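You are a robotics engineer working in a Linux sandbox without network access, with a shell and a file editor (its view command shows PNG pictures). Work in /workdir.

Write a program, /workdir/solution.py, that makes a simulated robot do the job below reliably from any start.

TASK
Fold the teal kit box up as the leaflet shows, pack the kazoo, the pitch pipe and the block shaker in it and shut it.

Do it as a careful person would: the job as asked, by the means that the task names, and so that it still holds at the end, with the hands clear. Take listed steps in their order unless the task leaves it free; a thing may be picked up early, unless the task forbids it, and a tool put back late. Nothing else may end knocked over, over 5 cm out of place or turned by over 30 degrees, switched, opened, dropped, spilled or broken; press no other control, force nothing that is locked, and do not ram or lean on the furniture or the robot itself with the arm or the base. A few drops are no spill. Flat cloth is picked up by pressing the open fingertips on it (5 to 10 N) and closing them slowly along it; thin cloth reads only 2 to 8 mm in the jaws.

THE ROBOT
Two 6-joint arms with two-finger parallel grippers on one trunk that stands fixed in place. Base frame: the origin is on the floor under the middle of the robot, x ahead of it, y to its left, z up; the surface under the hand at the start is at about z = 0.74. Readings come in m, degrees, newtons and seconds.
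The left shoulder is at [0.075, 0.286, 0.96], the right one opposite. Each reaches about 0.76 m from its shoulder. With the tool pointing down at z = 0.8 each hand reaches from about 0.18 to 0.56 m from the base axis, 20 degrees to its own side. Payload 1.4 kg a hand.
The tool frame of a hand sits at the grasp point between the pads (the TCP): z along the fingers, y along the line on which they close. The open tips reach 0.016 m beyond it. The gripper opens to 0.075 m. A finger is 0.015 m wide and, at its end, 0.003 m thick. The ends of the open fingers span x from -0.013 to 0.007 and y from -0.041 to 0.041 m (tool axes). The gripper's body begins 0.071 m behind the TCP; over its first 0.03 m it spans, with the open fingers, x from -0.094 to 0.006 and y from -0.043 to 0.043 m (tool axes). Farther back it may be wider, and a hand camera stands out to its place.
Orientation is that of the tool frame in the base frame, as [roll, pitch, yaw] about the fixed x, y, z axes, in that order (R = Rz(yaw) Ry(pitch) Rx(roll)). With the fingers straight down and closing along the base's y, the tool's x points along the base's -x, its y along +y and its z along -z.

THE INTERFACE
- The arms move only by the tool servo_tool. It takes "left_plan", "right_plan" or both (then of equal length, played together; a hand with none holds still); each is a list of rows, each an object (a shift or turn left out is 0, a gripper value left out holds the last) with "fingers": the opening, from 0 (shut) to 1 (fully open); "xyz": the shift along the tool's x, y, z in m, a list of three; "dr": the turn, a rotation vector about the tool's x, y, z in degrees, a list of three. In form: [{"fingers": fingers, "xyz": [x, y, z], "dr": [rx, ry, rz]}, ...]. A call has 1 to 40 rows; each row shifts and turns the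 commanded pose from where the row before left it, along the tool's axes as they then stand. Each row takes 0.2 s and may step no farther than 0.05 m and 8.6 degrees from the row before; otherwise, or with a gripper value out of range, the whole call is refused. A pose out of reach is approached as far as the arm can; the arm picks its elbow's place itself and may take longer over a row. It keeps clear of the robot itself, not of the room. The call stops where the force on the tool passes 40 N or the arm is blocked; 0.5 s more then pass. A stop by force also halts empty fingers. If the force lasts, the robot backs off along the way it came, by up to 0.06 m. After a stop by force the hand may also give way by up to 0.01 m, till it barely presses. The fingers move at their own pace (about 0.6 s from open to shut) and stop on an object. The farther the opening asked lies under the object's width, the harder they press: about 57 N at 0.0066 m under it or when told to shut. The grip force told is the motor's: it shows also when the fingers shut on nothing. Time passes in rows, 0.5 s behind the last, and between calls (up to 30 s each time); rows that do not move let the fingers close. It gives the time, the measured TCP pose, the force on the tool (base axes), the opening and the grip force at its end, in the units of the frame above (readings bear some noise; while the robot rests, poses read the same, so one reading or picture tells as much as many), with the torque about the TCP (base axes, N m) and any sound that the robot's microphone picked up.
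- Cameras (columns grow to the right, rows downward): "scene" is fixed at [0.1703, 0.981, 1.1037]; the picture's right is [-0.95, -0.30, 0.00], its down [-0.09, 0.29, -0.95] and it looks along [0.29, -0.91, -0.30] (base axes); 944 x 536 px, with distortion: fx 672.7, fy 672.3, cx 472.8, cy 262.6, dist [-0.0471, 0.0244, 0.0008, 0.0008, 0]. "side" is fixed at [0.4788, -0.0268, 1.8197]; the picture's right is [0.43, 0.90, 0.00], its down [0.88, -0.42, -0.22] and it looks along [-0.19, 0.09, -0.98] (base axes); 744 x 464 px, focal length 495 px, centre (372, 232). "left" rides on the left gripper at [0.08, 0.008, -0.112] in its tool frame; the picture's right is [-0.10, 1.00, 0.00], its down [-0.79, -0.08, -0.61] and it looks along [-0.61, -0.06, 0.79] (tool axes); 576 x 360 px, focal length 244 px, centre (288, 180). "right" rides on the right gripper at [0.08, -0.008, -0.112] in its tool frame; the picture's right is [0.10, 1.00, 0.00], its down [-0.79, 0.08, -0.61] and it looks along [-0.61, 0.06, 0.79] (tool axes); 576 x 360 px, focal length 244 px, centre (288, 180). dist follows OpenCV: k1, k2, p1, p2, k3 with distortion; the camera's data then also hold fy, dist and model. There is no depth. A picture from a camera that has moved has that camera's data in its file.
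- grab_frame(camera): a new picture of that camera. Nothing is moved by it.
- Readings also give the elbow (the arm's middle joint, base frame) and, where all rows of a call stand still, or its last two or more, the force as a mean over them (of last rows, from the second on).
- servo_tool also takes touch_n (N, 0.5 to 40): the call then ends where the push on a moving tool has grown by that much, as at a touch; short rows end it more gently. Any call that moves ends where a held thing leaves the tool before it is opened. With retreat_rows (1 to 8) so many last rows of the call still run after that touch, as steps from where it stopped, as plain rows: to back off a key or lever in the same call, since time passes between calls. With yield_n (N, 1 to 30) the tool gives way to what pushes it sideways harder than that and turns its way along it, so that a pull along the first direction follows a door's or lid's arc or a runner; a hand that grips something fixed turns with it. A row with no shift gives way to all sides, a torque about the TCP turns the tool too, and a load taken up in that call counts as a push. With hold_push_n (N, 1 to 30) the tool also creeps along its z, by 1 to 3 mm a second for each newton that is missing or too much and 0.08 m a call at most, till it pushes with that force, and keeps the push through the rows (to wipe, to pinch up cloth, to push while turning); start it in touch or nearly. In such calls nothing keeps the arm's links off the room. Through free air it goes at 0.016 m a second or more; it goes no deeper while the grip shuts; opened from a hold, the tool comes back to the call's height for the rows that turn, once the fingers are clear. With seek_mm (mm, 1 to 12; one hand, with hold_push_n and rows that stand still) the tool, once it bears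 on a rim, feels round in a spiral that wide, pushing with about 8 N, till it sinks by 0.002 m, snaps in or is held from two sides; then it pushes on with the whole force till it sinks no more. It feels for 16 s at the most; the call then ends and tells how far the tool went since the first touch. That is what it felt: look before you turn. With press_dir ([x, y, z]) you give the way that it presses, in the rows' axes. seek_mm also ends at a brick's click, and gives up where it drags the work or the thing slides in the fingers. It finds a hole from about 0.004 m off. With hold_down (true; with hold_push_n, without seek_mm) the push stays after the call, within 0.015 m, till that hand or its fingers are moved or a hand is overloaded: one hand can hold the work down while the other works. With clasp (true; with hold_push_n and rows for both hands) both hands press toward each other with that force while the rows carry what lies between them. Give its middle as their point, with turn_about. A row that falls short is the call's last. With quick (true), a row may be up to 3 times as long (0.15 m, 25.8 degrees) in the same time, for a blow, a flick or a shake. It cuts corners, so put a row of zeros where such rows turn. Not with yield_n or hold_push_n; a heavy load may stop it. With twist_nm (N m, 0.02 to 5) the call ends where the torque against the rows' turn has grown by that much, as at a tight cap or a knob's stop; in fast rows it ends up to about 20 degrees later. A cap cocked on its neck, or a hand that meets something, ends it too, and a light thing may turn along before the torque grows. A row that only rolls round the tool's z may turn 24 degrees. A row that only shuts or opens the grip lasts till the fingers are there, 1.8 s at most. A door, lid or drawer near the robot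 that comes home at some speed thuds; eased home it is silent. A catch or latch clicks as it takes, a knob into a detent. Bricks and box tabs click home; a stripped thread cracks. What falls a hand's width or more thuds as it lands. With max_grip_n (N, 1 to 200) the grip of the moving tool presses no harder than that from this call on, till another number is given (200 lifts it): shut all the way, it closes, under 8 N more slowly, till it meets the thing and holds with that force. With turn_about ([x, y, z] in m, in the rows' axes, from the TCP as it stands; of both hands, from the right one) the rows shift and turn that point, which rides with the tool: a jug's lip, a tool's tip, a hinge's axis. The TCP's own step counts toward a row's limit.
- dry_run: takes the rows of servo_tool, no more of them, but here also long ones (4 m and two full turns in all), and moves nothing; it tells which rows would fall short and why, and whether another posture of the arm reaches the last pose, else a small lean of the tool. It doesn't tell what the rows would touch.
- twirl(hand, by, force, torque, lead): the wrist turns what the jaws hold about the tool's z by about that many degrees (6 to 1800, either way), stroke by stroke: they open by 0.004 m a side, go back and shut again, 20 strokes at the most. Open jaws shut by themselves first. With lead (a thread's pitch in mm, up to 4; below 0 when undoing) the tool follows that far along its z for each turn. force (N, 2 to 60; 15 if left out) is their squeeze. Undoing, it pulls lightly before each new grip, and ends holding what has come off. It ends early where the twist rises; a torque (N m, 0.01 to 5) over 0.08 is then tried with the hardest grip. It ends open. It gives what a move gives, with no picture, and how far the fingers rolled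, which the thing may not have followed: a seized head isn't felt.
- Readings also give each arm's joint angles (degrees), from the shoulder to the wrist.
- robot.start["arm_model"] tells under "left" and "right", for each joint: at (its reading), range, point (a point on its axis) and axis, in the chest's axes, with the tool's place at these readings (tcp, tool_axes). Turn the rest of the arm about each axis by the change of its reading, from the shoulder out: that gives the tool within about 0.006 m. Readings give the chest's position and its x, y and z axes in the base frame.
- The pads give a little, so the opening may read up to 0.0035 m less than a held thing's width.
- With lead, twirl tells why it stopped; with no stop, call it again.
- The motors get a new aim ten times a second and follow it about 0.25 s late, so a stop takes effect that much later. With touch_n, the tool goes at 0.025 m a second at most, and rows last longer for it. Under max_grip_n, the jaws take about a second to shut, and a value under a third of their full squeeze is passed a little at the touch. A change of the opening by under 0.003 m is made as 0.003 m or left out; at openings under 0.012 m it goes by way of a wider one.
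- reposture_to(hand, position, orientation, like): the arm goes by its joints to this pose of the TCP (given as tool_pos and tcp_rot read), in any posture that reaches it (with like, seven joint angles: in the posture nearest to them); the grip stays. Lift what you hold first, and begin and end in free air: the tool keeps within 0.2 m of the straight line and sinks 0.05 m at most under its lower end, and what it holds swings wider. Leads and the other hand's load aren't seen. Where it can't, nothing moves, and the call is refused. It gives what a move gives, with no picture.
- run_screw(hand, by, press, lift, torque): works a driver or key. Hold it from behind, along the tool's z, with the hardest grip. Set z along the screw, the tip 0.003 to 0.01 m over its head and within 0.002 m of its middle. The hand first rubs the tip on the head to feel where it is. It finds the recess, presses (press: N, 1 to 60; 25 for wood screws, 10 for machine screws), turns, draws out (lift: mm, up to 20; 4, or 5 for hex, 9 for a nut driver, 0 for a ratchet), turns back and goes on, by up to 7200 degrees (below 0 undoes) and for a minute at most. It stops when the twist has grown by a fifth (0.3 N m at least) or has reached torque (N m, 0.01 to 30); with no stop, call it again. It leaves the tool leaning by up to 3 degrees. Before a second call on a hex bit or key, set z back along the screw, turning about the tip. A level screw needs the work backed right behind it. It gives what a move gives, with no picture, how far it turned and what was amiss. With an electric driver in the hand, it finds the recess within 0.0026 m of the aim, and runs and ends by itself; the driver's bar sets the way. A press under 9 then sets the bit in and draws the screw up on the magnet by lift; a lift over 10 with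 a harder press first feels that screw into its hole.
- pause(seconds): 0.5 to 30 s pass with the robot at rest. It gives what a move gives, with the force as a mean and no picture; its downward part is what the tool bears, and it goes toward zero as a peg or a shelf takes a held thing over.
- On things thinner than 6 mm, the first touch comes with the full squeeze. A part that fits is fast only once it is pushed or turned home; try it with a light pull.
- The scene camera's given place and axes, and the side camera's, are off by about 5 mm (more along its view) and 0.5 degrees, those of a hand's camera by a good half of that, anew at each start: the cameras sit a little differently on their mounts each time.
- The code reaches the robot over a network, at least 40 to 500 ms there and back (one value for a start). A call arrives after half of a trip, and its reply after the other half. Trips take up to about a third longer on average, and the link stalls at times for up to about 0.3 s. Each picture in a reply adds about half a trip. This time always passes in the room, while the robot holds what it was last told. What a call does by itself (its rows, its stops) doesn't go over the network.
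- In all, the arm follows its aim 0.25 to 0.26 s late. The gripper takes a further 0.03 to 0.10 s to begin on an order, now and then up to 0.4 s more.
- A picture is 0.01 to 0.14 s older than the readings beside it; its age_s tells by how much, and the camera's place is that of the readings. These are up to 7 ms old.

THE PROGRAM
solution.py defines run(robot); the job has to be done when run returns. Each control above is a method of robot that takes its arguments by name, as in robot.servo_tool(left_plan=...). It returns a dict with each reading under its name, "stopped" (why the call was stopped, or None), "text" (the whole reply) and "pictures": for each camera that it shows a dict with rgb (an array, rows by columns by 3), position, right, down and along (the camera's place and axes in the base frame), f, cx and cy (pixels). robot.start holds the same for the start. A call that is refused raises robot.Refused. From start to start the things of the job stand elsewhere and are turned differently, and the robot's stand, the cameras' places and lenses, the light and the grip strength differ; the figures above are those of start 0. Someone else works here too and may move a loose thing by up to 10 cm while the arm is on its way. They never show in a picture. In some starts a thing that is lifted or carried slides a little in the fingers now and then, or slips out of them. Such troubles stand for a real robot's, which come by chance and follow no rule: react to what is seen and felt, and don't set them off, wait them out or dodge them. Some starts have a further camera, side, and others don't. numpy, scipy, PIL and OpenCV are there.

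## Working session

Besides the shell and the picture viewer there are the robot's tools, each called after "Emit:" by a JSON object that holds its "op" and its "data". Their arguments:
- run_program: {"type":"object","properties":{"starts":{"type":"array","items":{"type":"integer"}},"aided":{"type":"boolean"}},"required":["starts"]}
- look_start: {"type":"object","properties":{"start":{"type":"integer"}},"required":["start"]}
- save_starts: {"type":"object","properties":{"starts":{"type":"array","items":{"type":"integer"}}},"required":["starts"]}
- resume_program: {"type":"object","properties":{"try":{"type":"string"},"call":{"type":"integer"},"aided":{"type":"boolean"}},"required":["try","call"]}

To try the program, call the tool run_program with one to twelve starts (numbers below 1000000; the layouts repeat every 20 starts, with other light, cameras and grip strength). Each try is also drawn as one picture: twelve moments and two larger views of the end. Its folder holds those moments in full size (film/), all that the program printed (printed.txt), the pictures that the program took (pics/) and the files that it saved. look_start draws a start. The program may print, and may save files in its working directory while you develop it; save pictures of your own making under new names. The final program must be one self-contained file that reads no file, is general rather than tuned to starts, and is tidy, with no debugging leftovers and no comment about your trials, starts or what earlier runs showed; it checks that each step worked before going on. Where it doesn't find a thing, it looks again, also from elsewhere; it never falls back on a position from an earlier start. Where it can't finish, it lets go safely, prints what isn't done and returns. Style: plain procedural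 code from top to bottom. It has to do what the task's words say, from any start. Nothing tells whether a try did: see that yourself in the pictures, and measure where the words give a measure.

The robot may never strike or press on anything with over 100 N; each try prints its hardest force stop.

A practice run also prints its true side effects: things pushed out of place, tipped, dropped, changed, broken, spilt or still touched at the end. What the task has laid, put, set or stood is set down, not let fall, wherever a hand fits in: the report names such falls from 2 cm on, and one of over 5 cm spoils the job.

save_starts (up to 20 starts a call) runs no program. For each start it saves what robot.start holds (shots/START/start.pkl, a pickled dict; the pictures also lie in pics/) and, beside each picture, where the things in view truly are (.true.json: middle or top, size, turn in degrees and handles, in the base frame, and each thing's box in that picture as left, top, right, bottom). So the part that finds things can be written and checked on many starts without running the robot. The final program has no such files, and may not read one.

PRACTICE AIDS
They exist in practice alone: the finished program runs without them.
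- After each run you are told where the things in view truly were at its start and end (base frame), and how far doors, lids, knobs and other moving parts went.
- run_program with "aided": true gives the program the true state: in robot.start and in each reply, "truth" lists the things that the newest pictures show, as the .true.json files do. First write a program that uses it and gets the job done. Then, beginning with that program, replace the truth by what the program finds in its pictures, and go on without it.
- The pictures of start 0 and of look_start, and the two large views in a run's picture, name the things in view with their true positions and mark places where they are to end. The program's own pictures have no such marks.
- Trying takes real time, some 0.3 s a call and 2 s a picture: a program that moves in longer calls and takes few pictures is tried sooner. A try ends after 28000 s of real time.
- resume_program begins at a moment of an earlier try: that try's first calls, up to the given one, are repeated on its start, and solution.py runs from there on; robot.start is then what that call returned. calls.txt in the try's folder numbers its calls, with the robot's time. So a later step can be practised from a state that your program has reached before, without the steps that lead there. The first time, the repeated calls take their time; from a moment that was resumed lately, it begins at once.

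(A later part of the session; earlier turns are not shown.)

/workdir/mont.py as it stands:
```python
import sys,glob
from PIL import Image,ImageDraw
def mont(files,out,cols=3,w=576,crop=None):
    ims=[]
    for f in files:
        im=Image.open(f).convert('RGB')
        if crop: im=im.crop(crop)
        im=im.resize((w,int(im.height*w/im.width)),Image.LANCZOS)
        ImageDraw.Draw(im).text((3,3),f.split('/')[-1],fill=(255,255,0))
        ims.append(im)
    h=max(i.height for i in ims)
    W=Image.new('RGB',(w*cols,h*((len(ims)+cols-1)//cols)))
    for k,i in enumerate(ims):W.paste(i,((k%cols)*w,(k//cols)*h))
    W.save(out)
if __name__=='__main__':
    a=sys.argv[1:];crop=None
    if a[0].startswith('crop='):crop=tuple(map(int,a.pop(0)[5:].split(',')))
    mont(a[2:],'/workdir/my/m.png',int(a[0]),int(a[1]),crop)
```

View /workdir/my/m.png

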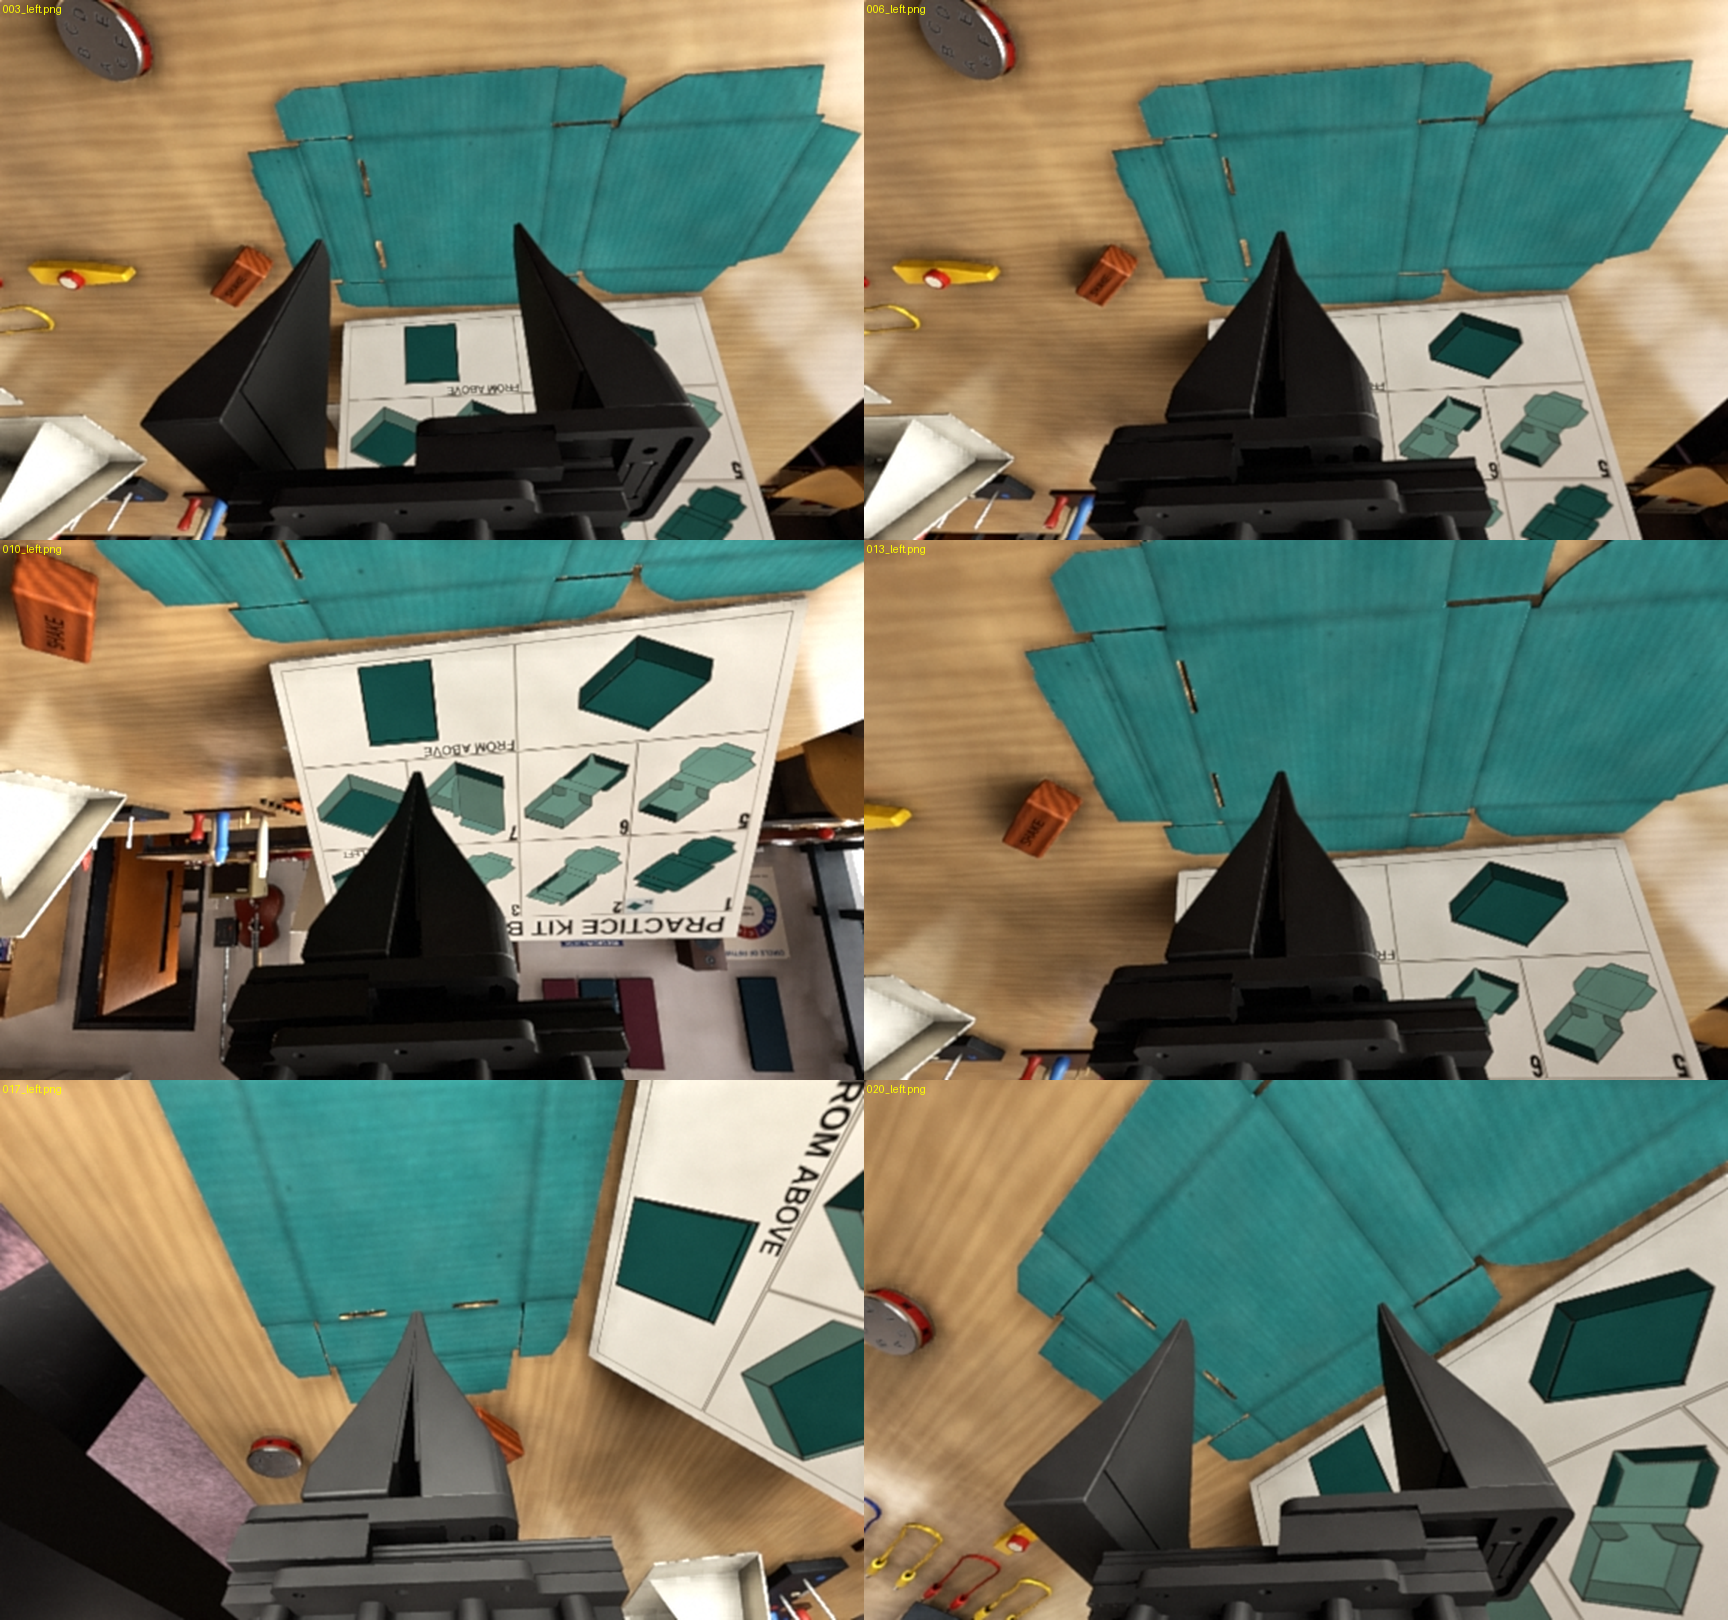

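```bash
cd /workdir; cat > rect.py <<'E'
import numpy as np,cv2,json
from PIL import Image
from scipy.optimize import least_squares
from scipy.spatial.transform import Rotation as Rot
def load(f):
    c=json.load(open(f+'.json'));c['rgb']=np.array(Image.open(f+'.png').convert('RGB'));return c
def Rc(c):return np.array([c['right'],c['down'],c['along']]).T
def proj(c,p,R,P):
    q=(P-p)@R;return np.stack([c['cx']+c['f']*q[...,0]/q[...,2],c['cy']+c['f']*q[...,1]/q[...,2]],-1)
def rect(c,p,R,s=3000):
    xs=np.arange(-0.14,0.14,1/s);ys=np.arange(-0.2,0.35,1/s)
    Y,X=np.meshgrid(ys,xs);P=np.stack([X,Y,np.full_like(X,0.0015)],-1)
    uv=proj(c,p,R,P).astype(np.float32)-0.5
    im=cv2.remap(c['rgb'],uv[...,0],uv[...,1],cv2.INTER_CUBIC)
    for x in np.arange(-0.14,0.14,0.02):
        cv2.line(im,(0,int((x+0.14)*s)),(8,int((x+0.14)*s)),(255,0,0));cv2.putText(im,'%d'%round(x*1000),(10,int((x+0.14)*s)+4),0,0.4,(0,0,255))
    for y in np.arange(-0.2,0.35,0.02):
        cv2.line(im,(int((y+0.2)*s),0),(int((y+0.2)*s),8),(255,0,0));cv2.putText(im,'%d'%round(y*1000),(int((y+0.2)*s)-10,20),0,0.4,(0,0,255))
    return im
if __name__=='__main__':
    c=load('runs/002_start0/pics/006_left')
    B=Rot.from_euler('z',-2.7,degrees=True).as_matrix();b=np.array([0.45,0.16,0.7415])
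    p=B.T@(np.array(c['position'])-b);R=B.T@Rc(c)
    P=np.array([[-.0815,-.0865,.0015],[-.0815,.0865,.0015],[.0815,-.0865,.0015],[.0815,.0865,.0015],[-.079,.1316,.0015]])
    uv=np.array([[236,90.7],[370.7,82.7],[252.7,190],[358.7,183.3],[414,80.5]])
    f=lambda x:(proj(c,p+x[:3],Rot.from_rotvec(x[3:]).as_matrix()@R,P)-uv).ravel()
    x=least_squares(f,np.zeros(6)).x;print(x[:3],np.degrees(x[3:]),f(x))
    Image.fromarray(rect(c,p+x[:3],Rot.from_rotvec(x[3:]).as_matrix()@R)).save('my/m.png')
E
python3 rect.py
```

```text
[ 0.00483664 -0.01038388 -0.00926582] [-0.53139017 -1.13878404 -0.9601611 ] [-1.57845419  0.02967066  3.30402595 -1.04867397  1.39718577 -0.8233903
  0.12379396  1.06148663 -2.87793372  0.82823996]
```

View /workdir/my/m.png

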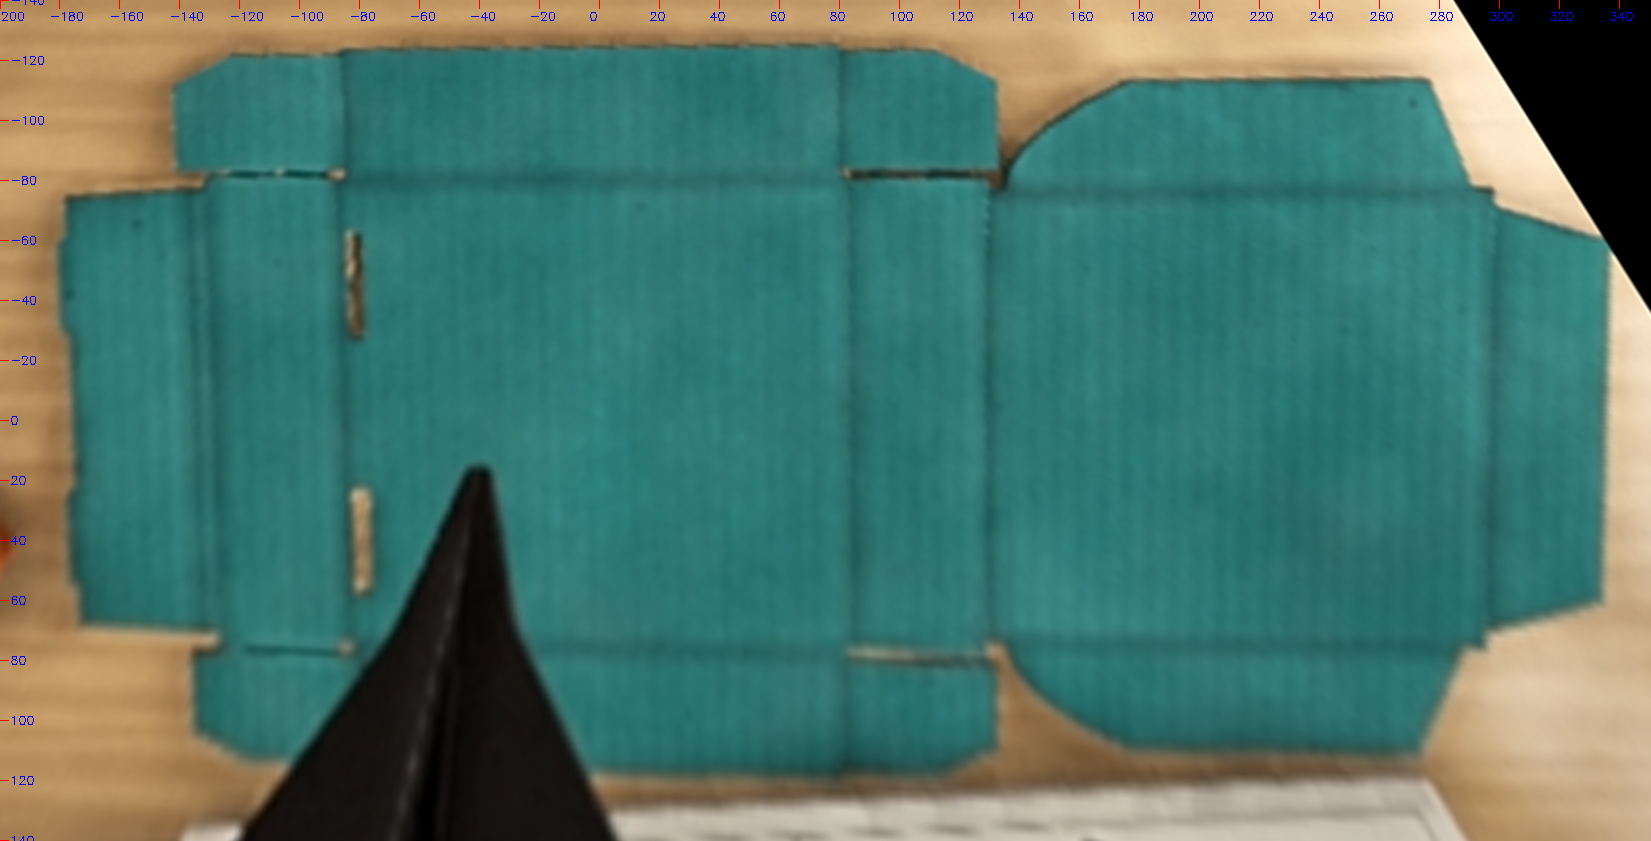

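```bash
cd /workdir
cat > dev0.py <<'E'
import numpy as np, pickle, time, os, cv2
from scipy.spatial.transform import Rotation as Rot
np.set_printoptions(precision=4,suppress=True,linewidth=200)
G={'log':[]}
def pose(r,h):
    return np.array(r[h+'_tool_pos']), Rot.from_euler('xyz',r[h+'_tcp_rot'],degrees=True).as_matrix()
def rot(a,d): return Rot.from_euler(a,d,degrees=True).as_matrix()
def rows(p0,R0,p1,R1,f=None,step=0.04,ang=7):
    rv=Rot.from_matrix(R0.T@R1).as_rotvec()
    n=int(max(1,np.ceil(np.linalg.norm(p1-p0)/step),np.ceil(np.degrees(np.linalg.norm(rv))/ang)))
    out=[];R=R0
    for i in range(n):
        d={'xyz':(R.T@(p1-p0)/n).tolist(),'dr':np.degrees(rv/n).tolist()}
        if f is not None:d['fingers']=f
        out.append(d);R=R@Rot.from_rotvec(rv/n).as_matrix()
    return out
def ori(yaw,tilt=0,roll=0):
    return rot('z',yaw)@rot('y',-tilt)@rot('x',roll)@np.diag([-1.,1,-1])
def init(robot):
    G['robot']=robot;G['r']=robot.start
    G['cmd']={h:pose(robot.start,h) for h in('left','right')}
def go(h,p,R,f=None,step=0.04,ang=7,**kw):
    p=np.array(p,float);pl=rows(*G['cmd'][h],p,R,f,step,ang)
    while pl:
        r=G['robot'].servo_tool(**{h+'_plan':pl[:40]},**kw);pl=pl[40:]
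        if r['stopped'] or 'out of reach' in r['text']:break
    G['r']=r
    G['cmd'][h]=(p,R)
    if r['stopped'] or 'out of reach' in r['text']:
        print('  !',r['stopped'],[l for l in r['text'].split('\n') if 'reach' in l]);G['cmd'][h]=pose(r,h)
    return r
def snap(c,tag=''):
    g=G['robot'].grab_frame(camera=c)
    G['log'].append({'cam':c,'tag':tag,'pic':g['pictures'][c],'r':{k:v for k,v in G['r'].items() if k!='pictures'},'truth':g.get('truth'),'cmd':dict(G['cmd'])})
    return g
def save(): pickle.dump({'log':G['log'],'start':G['robot'].start},open('log.pkl','wb'))
E
cat dev0.py - > solution.py <<'E'
def run(robot):
    init(robot)
    b=[t for t in robot.start['truth'] if t['name']=='teal kit box'][0]
    c=np.array(b['centre']);c[2]=0
    rng=np.random.default_rng(1)
    for h,o,sg in(('left','right',1),('right','left',-1)):
        go(o,G['cmd'][o][0]*[1,1,0]+[0,0,1.0],ori(0),0)
        go(o,[0.3,-sg*0.4,1.0],ori(-sg*20),0)
        for i in range(16):
            yaw=rng.uniform(-90,60)*sg if h=='left' else rng.uniform(-10,110)
            p=c+[rng.uniform(-0.08,0.02),rng.uniform(-0.05,0.12) if h=='left' else rng.uniform(-0.14,0.0),rng.uniform(0.83,0.95)]
            R=ori(yaw,rng.uniform(-10,15) if h=='left' else rng.uniform(0,25),rng.uniform(-15,15))
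            d=robot.dry_run(**{h+'_plan':rows(*G['cmd'][h],p,R)[:40]})
            if 'every row' not in d['text']:continue
            r=go(h,p,R,0)
            q,Q=pose(r,h)
            print(h,p,'err',(q-p)*1000,np.degrees(Rot.from_matrix(Q@R.T).as_rotvec()).round(1),r[h+'_force'])
            snap(h)
    save()
E
```

```text
(no output)
```

Emit:
{"op": "run_program", "data": {"starts": [13,11,9], "aided": true}}

```text
start 13: the program ran to its end; ended at 107 s after 98 calls; force stops 0; side effects: none; picture: runs/003_start13/film.png
truly, at the start (base frame, m): teal kit box middle [0.365, 0.103, 0.741], turned -3.0 degrees; kazoo middle [0.323, -0.196, 0.753], turned 91.0 degrees; teal kit box inside top [0.365, 0.104, 0.743], turned -3.0 degrees; pitch pipe middle [0.555, -0.205, 0.749], turned 166.0 degrees; block shaker middle [0.412, -0.341, 0.755], turned -123.0 degrees; teal kit box left side middle [0.261, 0.108, 0.741], turned to 0.0 degrees (shut 90.0, open 0.0); teal kit box front wall middle [0.359, -0.007, 0.741], turned to -0.0 degrees (shut 90.0, open 0.0); teal kit box left front ear middle [0.255, -0.003, 0.741], turned to -0.0 degrees (shut 90.0, open 0.0); teal kit box wall top middle [0.357, -0.032, 0.741], turned to -0.0 degrees (shut 90.0, open 0.0); teal kit box inner wall middle [0.356, -0.058, 0.741], turned to 0.0 degrees (shut 90.0, open 0.0); teal kit box back wall middle [0.371, 0.212, 0.741], turned to -0.0 degrees (shut 90.0, open 0.0); teal kit box right side middle [0.469, 0.097, 0.741], turned to 0.0 degrees (shut 90.0, open 0.0); teal kit box left back ear middle [0.267, 0.217, 0.741], turned to 0.0 degrees (shut 90.0, open 0.0); teal kit box right front ear middle [0.462, -0.015, 0.741], turned to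 -0.0 degrees (shut 90.0, open 0.0); teal kit box right back ear middle [0.475, 0.205, 0.741], turned to 0.0 degrees (shut 90.0, open 0.0); leaflet middle [0.61, 0.089, 0.873], turned -91.0 degrees
truly, at the end (base frame, m): teal kit box middle [0.365, 0.103, 0.741], turned -3.0 degrees; kazoo middle [0.323, -0.196, 0.753], turned 91.0 degrees; teal kit box inside top [0.365, 0.104, 0.743], turned -3.0 degrees; pitch pipe middle [0.555, -0.205, 0.749], turned 166.0 degrees; block shaker middle [0.412, -0.341, 0.755], turned -123.0 degrees; teal kit box left side middle [0.261, 0.108, 0.741], turned to 0.0 degrees (shut 90.0, open 0.0); teal kit box front wall middle [0.359, -0.007, 0.741], turned to -0.0 degrees (shut 90.0, open 0.0); teal kit box left front ear middle [0.255, -0.003, 0.741], turned to -0.0 degrees (shut 90.0, open 0.0); teal kit box wall top middle [0.357, -0.032, 0.741], turned to -0.0 degrees (shut 90.0, open 0.0); teal kit box inner wall middle [0.356, -0.058, 0.741], turned to 0.0 degrees (shut 90.0, open 0.0); teal kit box back wall middle [0.371, 0.212, 0.741], turned to -0.0 degrees (shut 90.0, open 0.0); teal kit box right side middle [0.469, 0.097, 0.741], turned to 0.0 degrees (shut 90.0, open 0.0); teal kit box left back ear middle [0.267, 0.217, 0.741], turned to 0.0 degrees (shut 90.0, open 0.0); teal kit box right front ear middle [0.462, -0.015, 0.741], turned to -0.0 degrees (shut 90.0, open 0.0); teal kit box right back ear middle [0.475, 0.205, 0.741], turned to 0.0 degrees (shut 90.0, open 0.0); teal kit box left lid wing middle [0.283, 0.324, 0.741], turned to 0.0 degrees (shut 90.0, open 0.0)
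truly, parts that move: teal kit box left side turns from 90 (shut) to 0 (open) degrees: 0 at the start, 0 to 0 on the way, 0 at the end; teal kit box front wall turns from 90 (shut) to 0 (open) degrees: -0 at the start, -0 to -0 on the way, -0 at the end; teal kit box left front ear turns from 90 (shut) to 0 (open) degrees: -0 at the start, -0 to -0 on the way, -0 at the end; teal kit box wall top turns from 90 (shut) to 0 (open) degrees: -0 at the start, -0 to -0 on the way, -0 at the end; teal kit box inner wall turns from 90 (shut) to 0 (open) degrees: 0 at the start, 0 to 0 on the way, 0 at the end; teal kit box back wall turns from 90 (shut) to 0 (open) degrees: -0 at the start, -0 to -0 on the way, -0 at the end; teal kit box right side turns from 90 (shut) to 0 (open) degrees: 0 at the start, 0 to 0 on the way, 0 at the end; teal kit box left back ear turns from 90 (shut) to 0 (open) degrees: 0 at the start, 0 to 0 on the way, 0 at the end
145  0.8632] err [1.121  0.1914 1.0731] [-0.  -0.7 -0.6] [-0.2, -0.2, -0.4]
left [0.2966 0.159  0.9232] err [ 0.7134 -0.6933 -1.302 ] [0.1 0.6 0.8] [2.5, -1.5, -0.4]
left [0.3379 0.1311 0.8375] err [ 1.9411 -0.3871  4.7181] [-0.  -0.6  0.5] [0.1, 0.2, 1.2]
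left [0.311  0.1958 0.8911] err [-2.8097 -0.3799 -4.5395] [ 0.2  0.9 -0.8] [1.6, -1.8, -1.1]
left [0.367  0.1692 0.9245] err [-1.5627  1.3412  1.2484] [-0.5 -0.   0.9] [-2.4, 2.4, -0.2]
left [0.2932 0.1984 0.9334] err [ 1.2447 -0.5886  1.046 ] [0.7 0.4 0.2] [3.1, -1.1, 0.4]
left [0.2857 0.1628 0.9164] err [-2.3092  5.4274  0.8109] [ 0.9  0.5 -0.2] [-3.0, 2.0, -0.6]
left [0.3489 0.1899 0.9456] err [-2.7331 -2.1593  2.0595] [-0.7 -0.1  0.1] [-4.1, 1.2, -2.6]
left [0.3273 0.1532 0.8329] err [ 1.2283 -1.8154  5.1611] [-0.9 -0.2 -0.4] [1.0, 0.0, 1.0]
left [0.3736 0.1653 0.8595] err [-1.052  -0.9604 -3.0663] [0.6 0.6 0.3] [3.3, -2.3, 0.4]
left [0.2913 0.1933 0.8497] err [ 4.2282 -2.2329 -0.0409] [ 0.2 -0.3  0. ] [1.9, -3.2, -0.9]
left [0.3029 0.1204 0.8307] err [-1.4572  0.5365  1.101 ] [-0.1 -0.3  0.8] [-3.8, 2.1, 0.4]
right [0.3483 0.0163 0.917 ] err [-0.116  -1.0594  1.6647] [ 0.4  0.3 -0.2] [-3.8, -4.5, -1.9]
right [0.3482 0.0764 0.871 ] err [ 1.0865 -4.9384  3.1846] [-0.1 -0.1 -0.8] [-2.5, -2.7, -1.1]
right [ 0.3093 -0.001   0.8388] err [1.7785 5.1386 1.3172] [ 0.1 -0.8 -0.1] [2.4, 3.6, 0.8]
right [0.2979 0.0157 0.8805] err [ 0.5327 -1.3734 -4.1106] [-0.5  0.7  0.3] [3.7, 4.6, 0.7]
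right [0.369  0.0647 0.8738] err [-2.2685  1.9937  3.3991] [ 0.6 -0.1  1. ] [-3.4, -6.2, -1.5]
right [0.3053 0.0027 0.8677] err [-1.7242  0.7671 -2.6961] [-0.4  0.6  0.9] [2.3, 3.4, 1.5]
right [ 0.335  -0.0262  0.8886] err [ 0.8644 -0.4917 -4.4139] [-0.2  0.8 -0.4] [3.9, 4.4, 0.5]
right [0.3635 0.0043 0.9223] err [-3.6085  0.5991  1.5474] [0.4 0.2 0.9] [-3.3, -3.8, -1.1]
right [0.3252 0.0043 0.9316] err [ 2.4364 -3.2328  2.6602] [ 0.3 -0.5 -0.5] [-0.7, -1.5, -0.4]
right [ 0.3242 -0.0045  0.9309] err [-1.5492  1.734  -3.0474] [-0.   0.9  1. ] [3.9, 3.7, 0.7]
right [0.3544 0.036  0.8671] err [ 1.0377 -1.9135  2.7238] [ 0.1 -0.4 -0.6] [-5.9, -5.1, -0.8]
right [0.3838 0.0692 0.8732] err [ 0.7781 -1.2628  2.1256] [ 0.6 -0.2  0.4] [-5.7, -7.2, -0.9]
right [ 0.3354 -0.0347  0.8892] err [-0.0803  2.5588 -2.9286] [-0.6  0.2 -0.1] [2.2, 3.4, -0.2]
right [ 0.3293 -0.0077  0.9386] err [ 2.0211 -3.7993  0.7997] [ 0.4 -0.5 -0.5] [-2.5, -4.5, -2.0]
right [0.3112 0.0819 0.9027] err [ 0.0853 -6.6662  2.318 ] [-0.5 -0.1 -0.6] [-3.0, -5.5, -0.9]

start 11: the program ran to its end; ended at 102 s after 100 calls; force stops 0; side effects: none; picture: runs/003_start11/film.png
truly, at the start (base frame, m): teal kit box middle [0.321, 0.02, 0.741], turned -15.0 degrees; kazoo middle [0.266, -0.29, 0.753], turned -101.0 degrees; teal kit box inside top [0.322, 0.021, 0.743], turned -15.0 degrees; pitch pipe middle [0.479, -0.306, 0.749], turned 161.0 degrees; block shaker middle [0.452, -0.212, 0.755], turned -53.0 degrees; teal kit box left side middle [0.22, 0.046, 0.741], turned to 0.0 degrees (shut 90.0, open 0.0); teal kit box front wall middle [0.294, -0.086, 0.741], turned to -0.0 degrees (shut 90.0, open 0.0); teal kit box left front ear middle [0.193, -0.062, 0.741], turned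 to -0.0 degrees (shut 90.0, open 0.0); teal kit box wall top middle [0.287, -0.111, 0.741], turned to -0.0 degrees (shut 90.0, open 0.0); teal kit box back wall middle [0.349, 0.125, 0.741], turned to -0.0 degrees (shut 90.0, open 0.0); teal kit box left back ear middle [0.248, 0.151, 0.741], turned to 0.0 degrees (shut 90.0, open 0.0); teal kit box right side middle [0.422, -0.007, 0.741], turned to 0.0 degrees (shut 90.0, open 0.0); teal kit box inner wall middle [0.281, -0.136, 0.741], turned to 0.0 degrees (shut 90.0, open 0.0); teal kit box right front ear middle [0.394, -0.115, 0.741], turned to -0.0 degrees (shut 90.0, open 0.0); teal kit box right back ear middle [0.449, 0.099, 0.741], turned to 0.0 degrees (shut 90.0, open 0.0); teal kit box lid middle [0.375, 0.226, 0.741], turned to 0.0 degrees (shut 90.0, open 0.0)
truly, at the end (base frame, m): teal kit box middle [0.321, 0.02, 0.741], turned -15.0 degrees; kazoo middle [0.266, -0.29, 0.753], turned -101.0 degrees; teal kit box inside top [0.322, 0.021, 0.743], turned -15.0 degrees; pitch pipe middle [0.479, -0.306, 0.749], turned 161.0 degrees; block shaker middle [0.452, -0.212, 0.755], turned -53.0 degrees; teal kit box left side middle [0.22, 0.046, 0.741], turned to 0.0 degrees (shut 90.0, open 0.0); teal kit box front wall middle [0.294, -0.086, 0.741], turned to -0.0 degrees (shut 90.0, open 0.0); teal kit box left front ear middle [0.193, -0.062, 0.741], turned to -0.0 degrees (shut 90.0, open 0.0); teal kit box wall top middle [0.287, -0.111, 0.741], turned to -0.0 degrees (shut 90.0, open 0.0); teal kit box inner wall middle [0.281, -0.136, 0.741], turned to 0.0 degrees (shut 90.0, open 0.0); teal kit box back wall middle [0.349, 0.125, 0.741], turned to -0.0 degrees (shut 90.0, open 0.0); teal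 kit box right side middle [0.422, -0.007, 0.741], turned to 0.0 degrees (shut 90.0, open 0.0); teal kit box left back ear middle [0.248, 0.151, 0.741], turned to 0.0 degrees (shut 90.0, open 0.0); teal kit box right front ear middle [0.394, -0.115, 0.741], turned to -0.0 degrees (shut 90.0, open 0.0); teal kit box right back ear middle [0.449, 0.099, 0.741], turned to 0.0 degrees (shut 90.0, open 0.0); teal kit box lid flap middle [0.4, 0.322, 0.741], turned to 0.0 degrees (shut 90.0, open 0.0)
truly, parts that move: teal kit box left side turns from 90 (shut) to 0 (open) degrees: 0 at the start, 0 to 0 on the way, 0 at the end; teal kit box front wall turns from 90 (shut) to 0 (open) degrees: -0 at the start, -0 to -0 on the way, -0 at the end; teal kit box left front ear turns from 90 (shut) to 0 (open) degrees: -0 at the start, -0 to -0 on the way, -0 at the end; teal kit box wall top turns from 90 (shut) to 0 (open) degrees: -0 at the start, -0 to -0 on the way, -0 at the end; teal kit box back wall turns from 90 (shut) to 0 (open) degrees: -0 at the start, -0 to -0 on the way, -0 at the end; teal kit box left back ear turns from 90 (shut) to 0 (open) degrees: 0 at the start, 0 to 0 on the way, 0 at the end; teal kit box right side turns from 90 (shut) to 0 (open) degrees: 0 at the start, 0 to 0 on the way, 0 at the end; teal kit box inner wall turns from 90 (shut) to 0 (open) degrees: 0 at the start, 0 to 0 on the way, 0 at the end
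 0.8134  0.0067 -1.802 ] [0.2 0.9 0.9] [1.0, -1.5, 0.0]
left [0.2939 0.0481 0.8375] err [ 2.4411 -0.8871  3.8181] [-0.4 -0.6  0.6] [1.7, -2.1, 1.1]
left [0.267  0.1128 0.8911] err [-1.9097  1.7201 -4.5395] [ 1.1  0.7 -0.9] [1.4, -0.7, -1.6]
left [0.323  0.0862 0.9245] err [-1.5627  1.8412  0.3484] [-0.4 -0.   0.8] [-2.7, 4.7, -2.7]
left [0.2492 0.1154 0.9334] err [ 0.7447 -0.1886  0.046 ] [ 0.7  0.1 -0.4] [1.4, -2.4, 1.7]
left [0.2417 0.0798 0.9164] err [-2.4092  5.8274 -0.1891] [ 0.9 -0.1  0. ] [-0.8, 2.7, -0.9]
left [0.3049 0.1069 0.9456] err [-5.1331 -0.9593  0.3595] [-0.4  0.2 -0.1] [-3.1, 0.9, -1.0]
left [0.2833 0.0702 0.8329] err [ 1.8283 -1.3154  5.4611] [-0.6 -0.2  0. ] [0.8, 0.3, 1.6]
left [0.3296 0.0823 0.8595] err [-0.852  -0.6604 -1.3663] [0.5 0.4 0.2] [3.1, -4.2, -0.3]
left [0.2473 0.1103 0.8497] err [ 2.5282 -0.5329 -0.5409] [ 0.4 -0.4 -0.2] [2.2, -2.5, 0.3]
left [0.2589 0.0374 0.8307] err [1.2428 2.1365 0.701 ] [-0.1 -0.3  0.7] [-2.8, 2.5, 0.3]
right [ 0.3043 -0.0667  0.917 ] err [-4.216  -2.7594  0.2647] [0.  0.7 0.3] [-1.5, -3.3, -0.2]
right [ 0.3042 -0.0066  0.871 ] err [ 1.5865 -2.5384  3.3846] [-0.1 -0.3 -0.8] [-0.5, -1.8, -0.1]
right [ 0.2653 -0.084   0.8388] err [4.1785 4.4386 4.9172] [ 0.6 -1.3 -0.2] [-0.1, 0.3, 1.0]
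right [ 0.2539 -0.0673  0.8805] err [ 0.7327  0.0266 -1.0106] [-0.   0.4  0.5] [2.8, 2.1, 1.4]
right [ 0.325  -0.0183  0.8738] err [-2.3685  0.9937  1.1991] [0.5 0.3 0.8] [-4.2, -4.0, 0.6]
right [ 0.2613 -0.0803  0.8677] err [-0.5242  2.6671 -0.7961] [-0.   0.4  0.9] [1.8, 2.1, 0.3]
right [ 0.3185 -0.0092  0.9211] err [ 1.2336 -3.1588  2.4878] [-0.1 -0.5 -0.4] [-5.7, -5.5, -1.1]
right [ 0.291  -0.1092  0.8886] err [ 0.2644  0.2083 -0.5139] [0.1 0.7 0.4] [3.6, 2.8, 0.7]
right [ 0.3195 -0.0787  0.9223] err [-2.5085  0.5991  0.5474] [0.5 0.2 1. ] [-2.0, -2.4, -0.1]
right [ 0.2812 -0.0787  0.9316] err [ 0.7364 -3.3328 -0.0398] [ 0.  -0.5 -0.6] [-2.2, -2.6, -0.3]
right [ 0.2802 -0.0875  0.9309] err [-0.4492  1.134  -0.9474] [0.1 0.6 1. ] [1.5, 1.7, 0.7]
right [ 0.3104 -0.047   0.8671] err [ 1.3377 -2.9135  2.1238] [-0.1 -0.4 -0.6] [1.0, 0.6, -0.2]
right [ 0.3398 -0.0138  0.8732] err [-0.5219 -1.5628  1.1256] [0.5 0.1 0.7] [-1.5, -4.0, -1.8]
right [ 0.2914 -0.1177  0.8892] err [ 1.0197  1.5588 -0.2286] [-0.2 -0.  -0.3] [2.3, 2.6, 1.5]
right [ 0.2853 -0.0907  0.9386] err [ 0.0211 -3.1993 -0.4003] [ 0.2 -0.3 -0.7] [-1.9, -2.3, -1.0]
right [ 0.2672 -0.0011  0.9027] err [-0.2147 -5.0662  1.618 ] [-0.6  0.1 -0.8] [-0.6, -1.3, 0.5]

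start 9: the program ran to its end; ended at 98 s after 90 calls; force stops 0; side effects: none; picture: runs/003_start9/film.png
truly, at the start (base frame, m): teal kit box middle [0.392, -0.092, 0.741], turned -8.0 degrees; kazoo middle [0.24, -0.278, 0.753], turned 141.0 degrees; teal kit box inside top [0.393, -0.09, 0.743], turned -8.0 degrees; pitch pipe middle [0.529, -0.315, 0.749], turned 5.0 degrees; block shaker middle [0.327, -0.362, 0.755], turned -92.0 degrees; teal kit box left side middle [0.289, -0.078, 0.741], turned to 0.0 degrees (shut 90.0, open 0.0); teal kit box left back ear middle [0.304, 0.03, 0.741], turned to 0.0 degrees (shut 90.0, open 0.0); teal kit box inner wall middle [0.371, -0.251, 0.741], turned to 0.0 degrees (shut 90.0, open 0.0); teal kit box wall top middle [0.374, -0.226, 0.741], turned to -0.0 degrees (shut 90.0, open 0.0); teal kit box left front ear middle [0.274, -0.189, 0.741], turned to -0.0 degrees (shut 90.0, open 0.0); teal kit box back wall middle [0.407, 0.016, 0.741], turned to -0.0 degrees (shut 90.0, open 0.0); teal kit box front wall middle [0.378, -0.2, 0.741], turned to -0.0 degrees (shut 90.0, open 0.0); teal kit box left lid wing middle [0.328, 0.135, 0.741], turned to 0.0 degrees (shut 90.0, open 0.0); teal kit box lid middle [0.421, 0.119, 0.741], turned to 0.0 degrees (shut 90.0, open 0.0); teal kit box right front ear middle [0.48, -0.217, 0.741], turned to -0.0 degrees (shut 90.0, open 0.0); blue patch lead middle [0.265, -0.557, 0.743]
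truly, at the end (base frame, m): teal kit box middle [0.392, -0.092, 0.741], turned -8.0 degrees; kazoo middle [0.24, -0.278, 0.753], turned 141.0 degrees; teal kit box inside top [0.393, -0.09, 0.743], turned -8.0 degrees; pitch pipe middle [0.529, -0.315, 0.749], turned 5.0 degrees; block shaker middle [0.327, -0.362, 0.755], turned -92.0 degrees; teal kit box left side middle [0.289, -0.078, 0.741], turned to 0.0 degrees (shut 90.0, open 0.0); teal kit box front wall middle [0.378, -0.2, 0.741], turned to -0.0 degrees (shut 90.0, open 0.0); teal kit box left front ear middle [0.274, -0.189, 0.741], turned to -0.0 degrees (shut 90.0, open 0.0); teal kit box wall top middle [0.374, -0.226, 0.741], turned to -0.0 degrees (shut 90.0, open 0.0); teal kit box inner wall middle [0.371, -0.251, 0.741], turned to 0.0 degrees (shut 90.0, open 0.0); teal kit box left back ear middle [0.304, 0.03, 0.741], turned to 0.0 degrees (shut 90.0, open 0.0); teal kit box back wall middle [0.407, 0.016, 0.741], turned to -0.0 degrees (shut 90.0, open 0.0); teal kit box right side middle [0.496, -0.106, 0.741], turned to 0.0 degrees (shut 90.0, open 0.0); teal kit box right front ear middle [0.48, -0.217, 0.741], turned to -0.0 degrees (shut 90.0, open 0.0); teal kit box right back ear middle [0.51, 0.002, 0.741], turned to 0.0 degrees (shut 90.0, open 0.0); teal kit box lid middle [0.421, 0.119, 0.741], turned to 0.0 degrees (shut 90.0, open 0.0)
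truly, parts that move: teal kit box left side turns from 90 (shut) to 0 (open) degrees: 0 at the start, 0 to 0 on the way, 0 at the end; teal kit box left back ear turns from 90 (shut) to 0 (open) degrees: 0 at the start, 0 to 0 on the way, 0 at the end; teal kit box inner wall turns from 90 (shut) to 0 (open) degrees: 0 at the start, 0 to 0 on the way, 0 at the end; teal kit box wall top turns from 90 (shut) to 0 (open) degrees: -0 at the start, -0 to -0 on the way, -0 at the end; teal kit box left front ear turns from 90 (shut) to 0 (open) degrees: -0 at the start, -0 to -0 on the way, -0 at the end; teal kit box back wall turns from 90 (shut) to 0 (open) degrees: -0 at the start, -0 to -0 on the way, -0 at the end; teal kit box front wall turns from 90 (shut) to 0 (open) degrees: -0 at the start, -0 to -0 on the way, -0 at the end; teal kit box left lid wing turns from 90 (shut) to 0 (open) degrees: 0 at the start, 0 to 0 on the way, 0 at the end
] err [-0.5866  1.0067 -0.002 ] [-0.1 -0.6 -2.3] [0.5, -1.9, 1.3]
left [ 0.3649 -0.0639  0.8375] err [ 0.2411  2.4129 -7.0819] [0.6 0.7 0.9] [2.4, -3.0, 1.1]
left [0.338  0.0008 0.8911] err [ 0.0903  0.5201 -7.5395] [ 0.7  0.6 -0. ] [5.5, -5.9, 1.0]
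left [0.3202 0.0034 0.9334] err [ 2.1447  2.3114 -6.754 ] [1.  1.1 1.5] [3.8, -4.2, 0.7]
left [ 0.3127 -0.0322  0.9164] err [ 0.5908  5.4274 -0.8891] [0.8 0.3 0.4] [-4.0, 4.6, -0.7]
left [ 0.3543 -0.0418  0.8329] err [-1.8717 -0.0154  0.4611] [-0.1 -0.1 -0.2] [-6.0, 6.4, -0.7]
left [ 0.4006 -0.0297  0.8595] err [-2.952   1.2396 -8.4663] [0.8 1.  0.6] [5.3, -4.5, 0.4]
left [ 0.3183 -0.0017  0.8497] err [ 1.4282  3.2671 -5.9409] [1.1 0.6 0.4] [0.3, -1.4, -0.6]
left [ 0.3299 -0.0746  0.8307] err [1.6428 2.4365 1.001 ] [-0.1  0.   0.9] [-4.6, 7.1, 0.3]
  ! None ['left hand out of reach, approached as far as the arm can: row 3 (row 3: joint 4 at its end (1 is at the shoulder); short by 0.008 m and 1.0 degrees)']
right [ 0.3753 -0.1787  0.917 ] err [-3.816  -1.5594 -0.4353] [0.1 0.8 0.1] [-2.6, -1.4, 0.3]
right [ 0.3752 -0.1186  0.871 ] err [ 2.9865 -1.8384  3.8846] [-0.  -0.7 -0.9] [0.8, 0.0, 1.9]
right [ 0.3363 -0.196   0.8388] err [2.0785 3.3386 3.8172] [ 0.7 -0.7 -0.2] [-3.2, -0.4, 0.7]
right [ 0.3249 -0.1793  0.8805] err [ 1.0327 -0.2734 -1.1106] [-0.4  0.3  0.6] [1.9, 0.8, -0.7]
right [ 0.396  -0.1303  0.8738] err [-1.5685 -1.8063  0.2991] [ 0.6 -0.1  0.5] [-3.4, -2.4, 0.2]
right [ 0.3323 -0.1923  0.8677] err [-0.0242  1.3671 -1.8961] [0.2 0.5 0.9] [1.7, 0.4, -0.5]
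right [ 0.3895 -0.1212  0.9211] err [-0.1664 -3.4588  0.9878] [-0.3 -0.  -0.8] [-5.1, -2.7, -1.3]
right [ 0.362  -0.2212  0.8886] err [ 1.3644  2.7083 -2.5139] [0.  0.8 0.7] [3.6, 1.7, 0.8]
right [ 0.3905 -0.1907  0.9223] err [-0.9085 -1.4009 -0.3526] [0.3 0.1 0.2] [-2.7, -1.1, -1.8]
right [ 0.3522 -0.1907  0.9316] err [-0.5636 -2.7328 -0.4398] [-0.1  0.1 -0.7] [-3.3, -0.5, -1.2]
right [ 0.3512 -0.1995  0.9309] err [ 0.6508 -0.366  -1.8474] [-0.3  0.4  0.7] [-1.2, 0.1, -0.8]
right [ 0.3814 -0.159   0.8671] err [-1.0623 -0.5135  1.7238] [ 0.1 -0.1 -0.5] [-4.6, -2.1, 0.2]
right [ 0.4108 -0.1258  0.8732] err [-2.3219 -2.7628 -4.9744] [-0.1  0.9  0.3] [-2.2, -2.1, -1.2]
right [ 0.3624 -0.2297  0.8892] err [ 1.5197  0.3588 -0.7286] [-0.3  0.5 -0.2] [3.6, 0.9, 0.5]
right [ 0.3563 -0.2027  0.9386] err [-0.6789 -0.6993 -0.7003] [ 0.6 -0.1 -0.5] [-0.8, 0.1, 0.2]
right [ 0.3382 -0.1131  0.9027] err [ 0.1853 -4.7662  0.518 ] [-0.4 -0.2 -0.7] [-3.3, -2.5, -1.8]
```

```bash
cd /workdir; ls runs/003_start11/pics | wc -l; python3 mont.py 4 480 $(ls runs/003_start11/pics/*t.png | sed -n '3,40p' | awk 'NR%4==0') $(ls runs/003_start9/pics/*t.png | sed -n '3,40p' | awk 'NR%6==0')  $(ls runs/003_start13/pics/*t.png | sed -n '3,40p' | awk 'NR%7==0'); python3 - <<'E'
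import pickle,numpy as np
L=pickle.load(open('/workdir/runs/003_start11/log.pkl','rb'))
for l in L['log']:
    for t in l['truth']:
        if 'flap' in t['name']: print(t);break
    else: continue
    break
E
```

```text
72
{'name': 'teal kit box lid flap', 'centre': [0.4, 0.322, 0.741], 'handles': [[0.403, 0.333, 0.741]], 'moves': 'turns', 'axis': [0.97, -0.25, 0.0], 'pivot': [0.395, 0.305, 0.741], 'now': 0.0, 'shut_open': [90.0, 0.0]}
```

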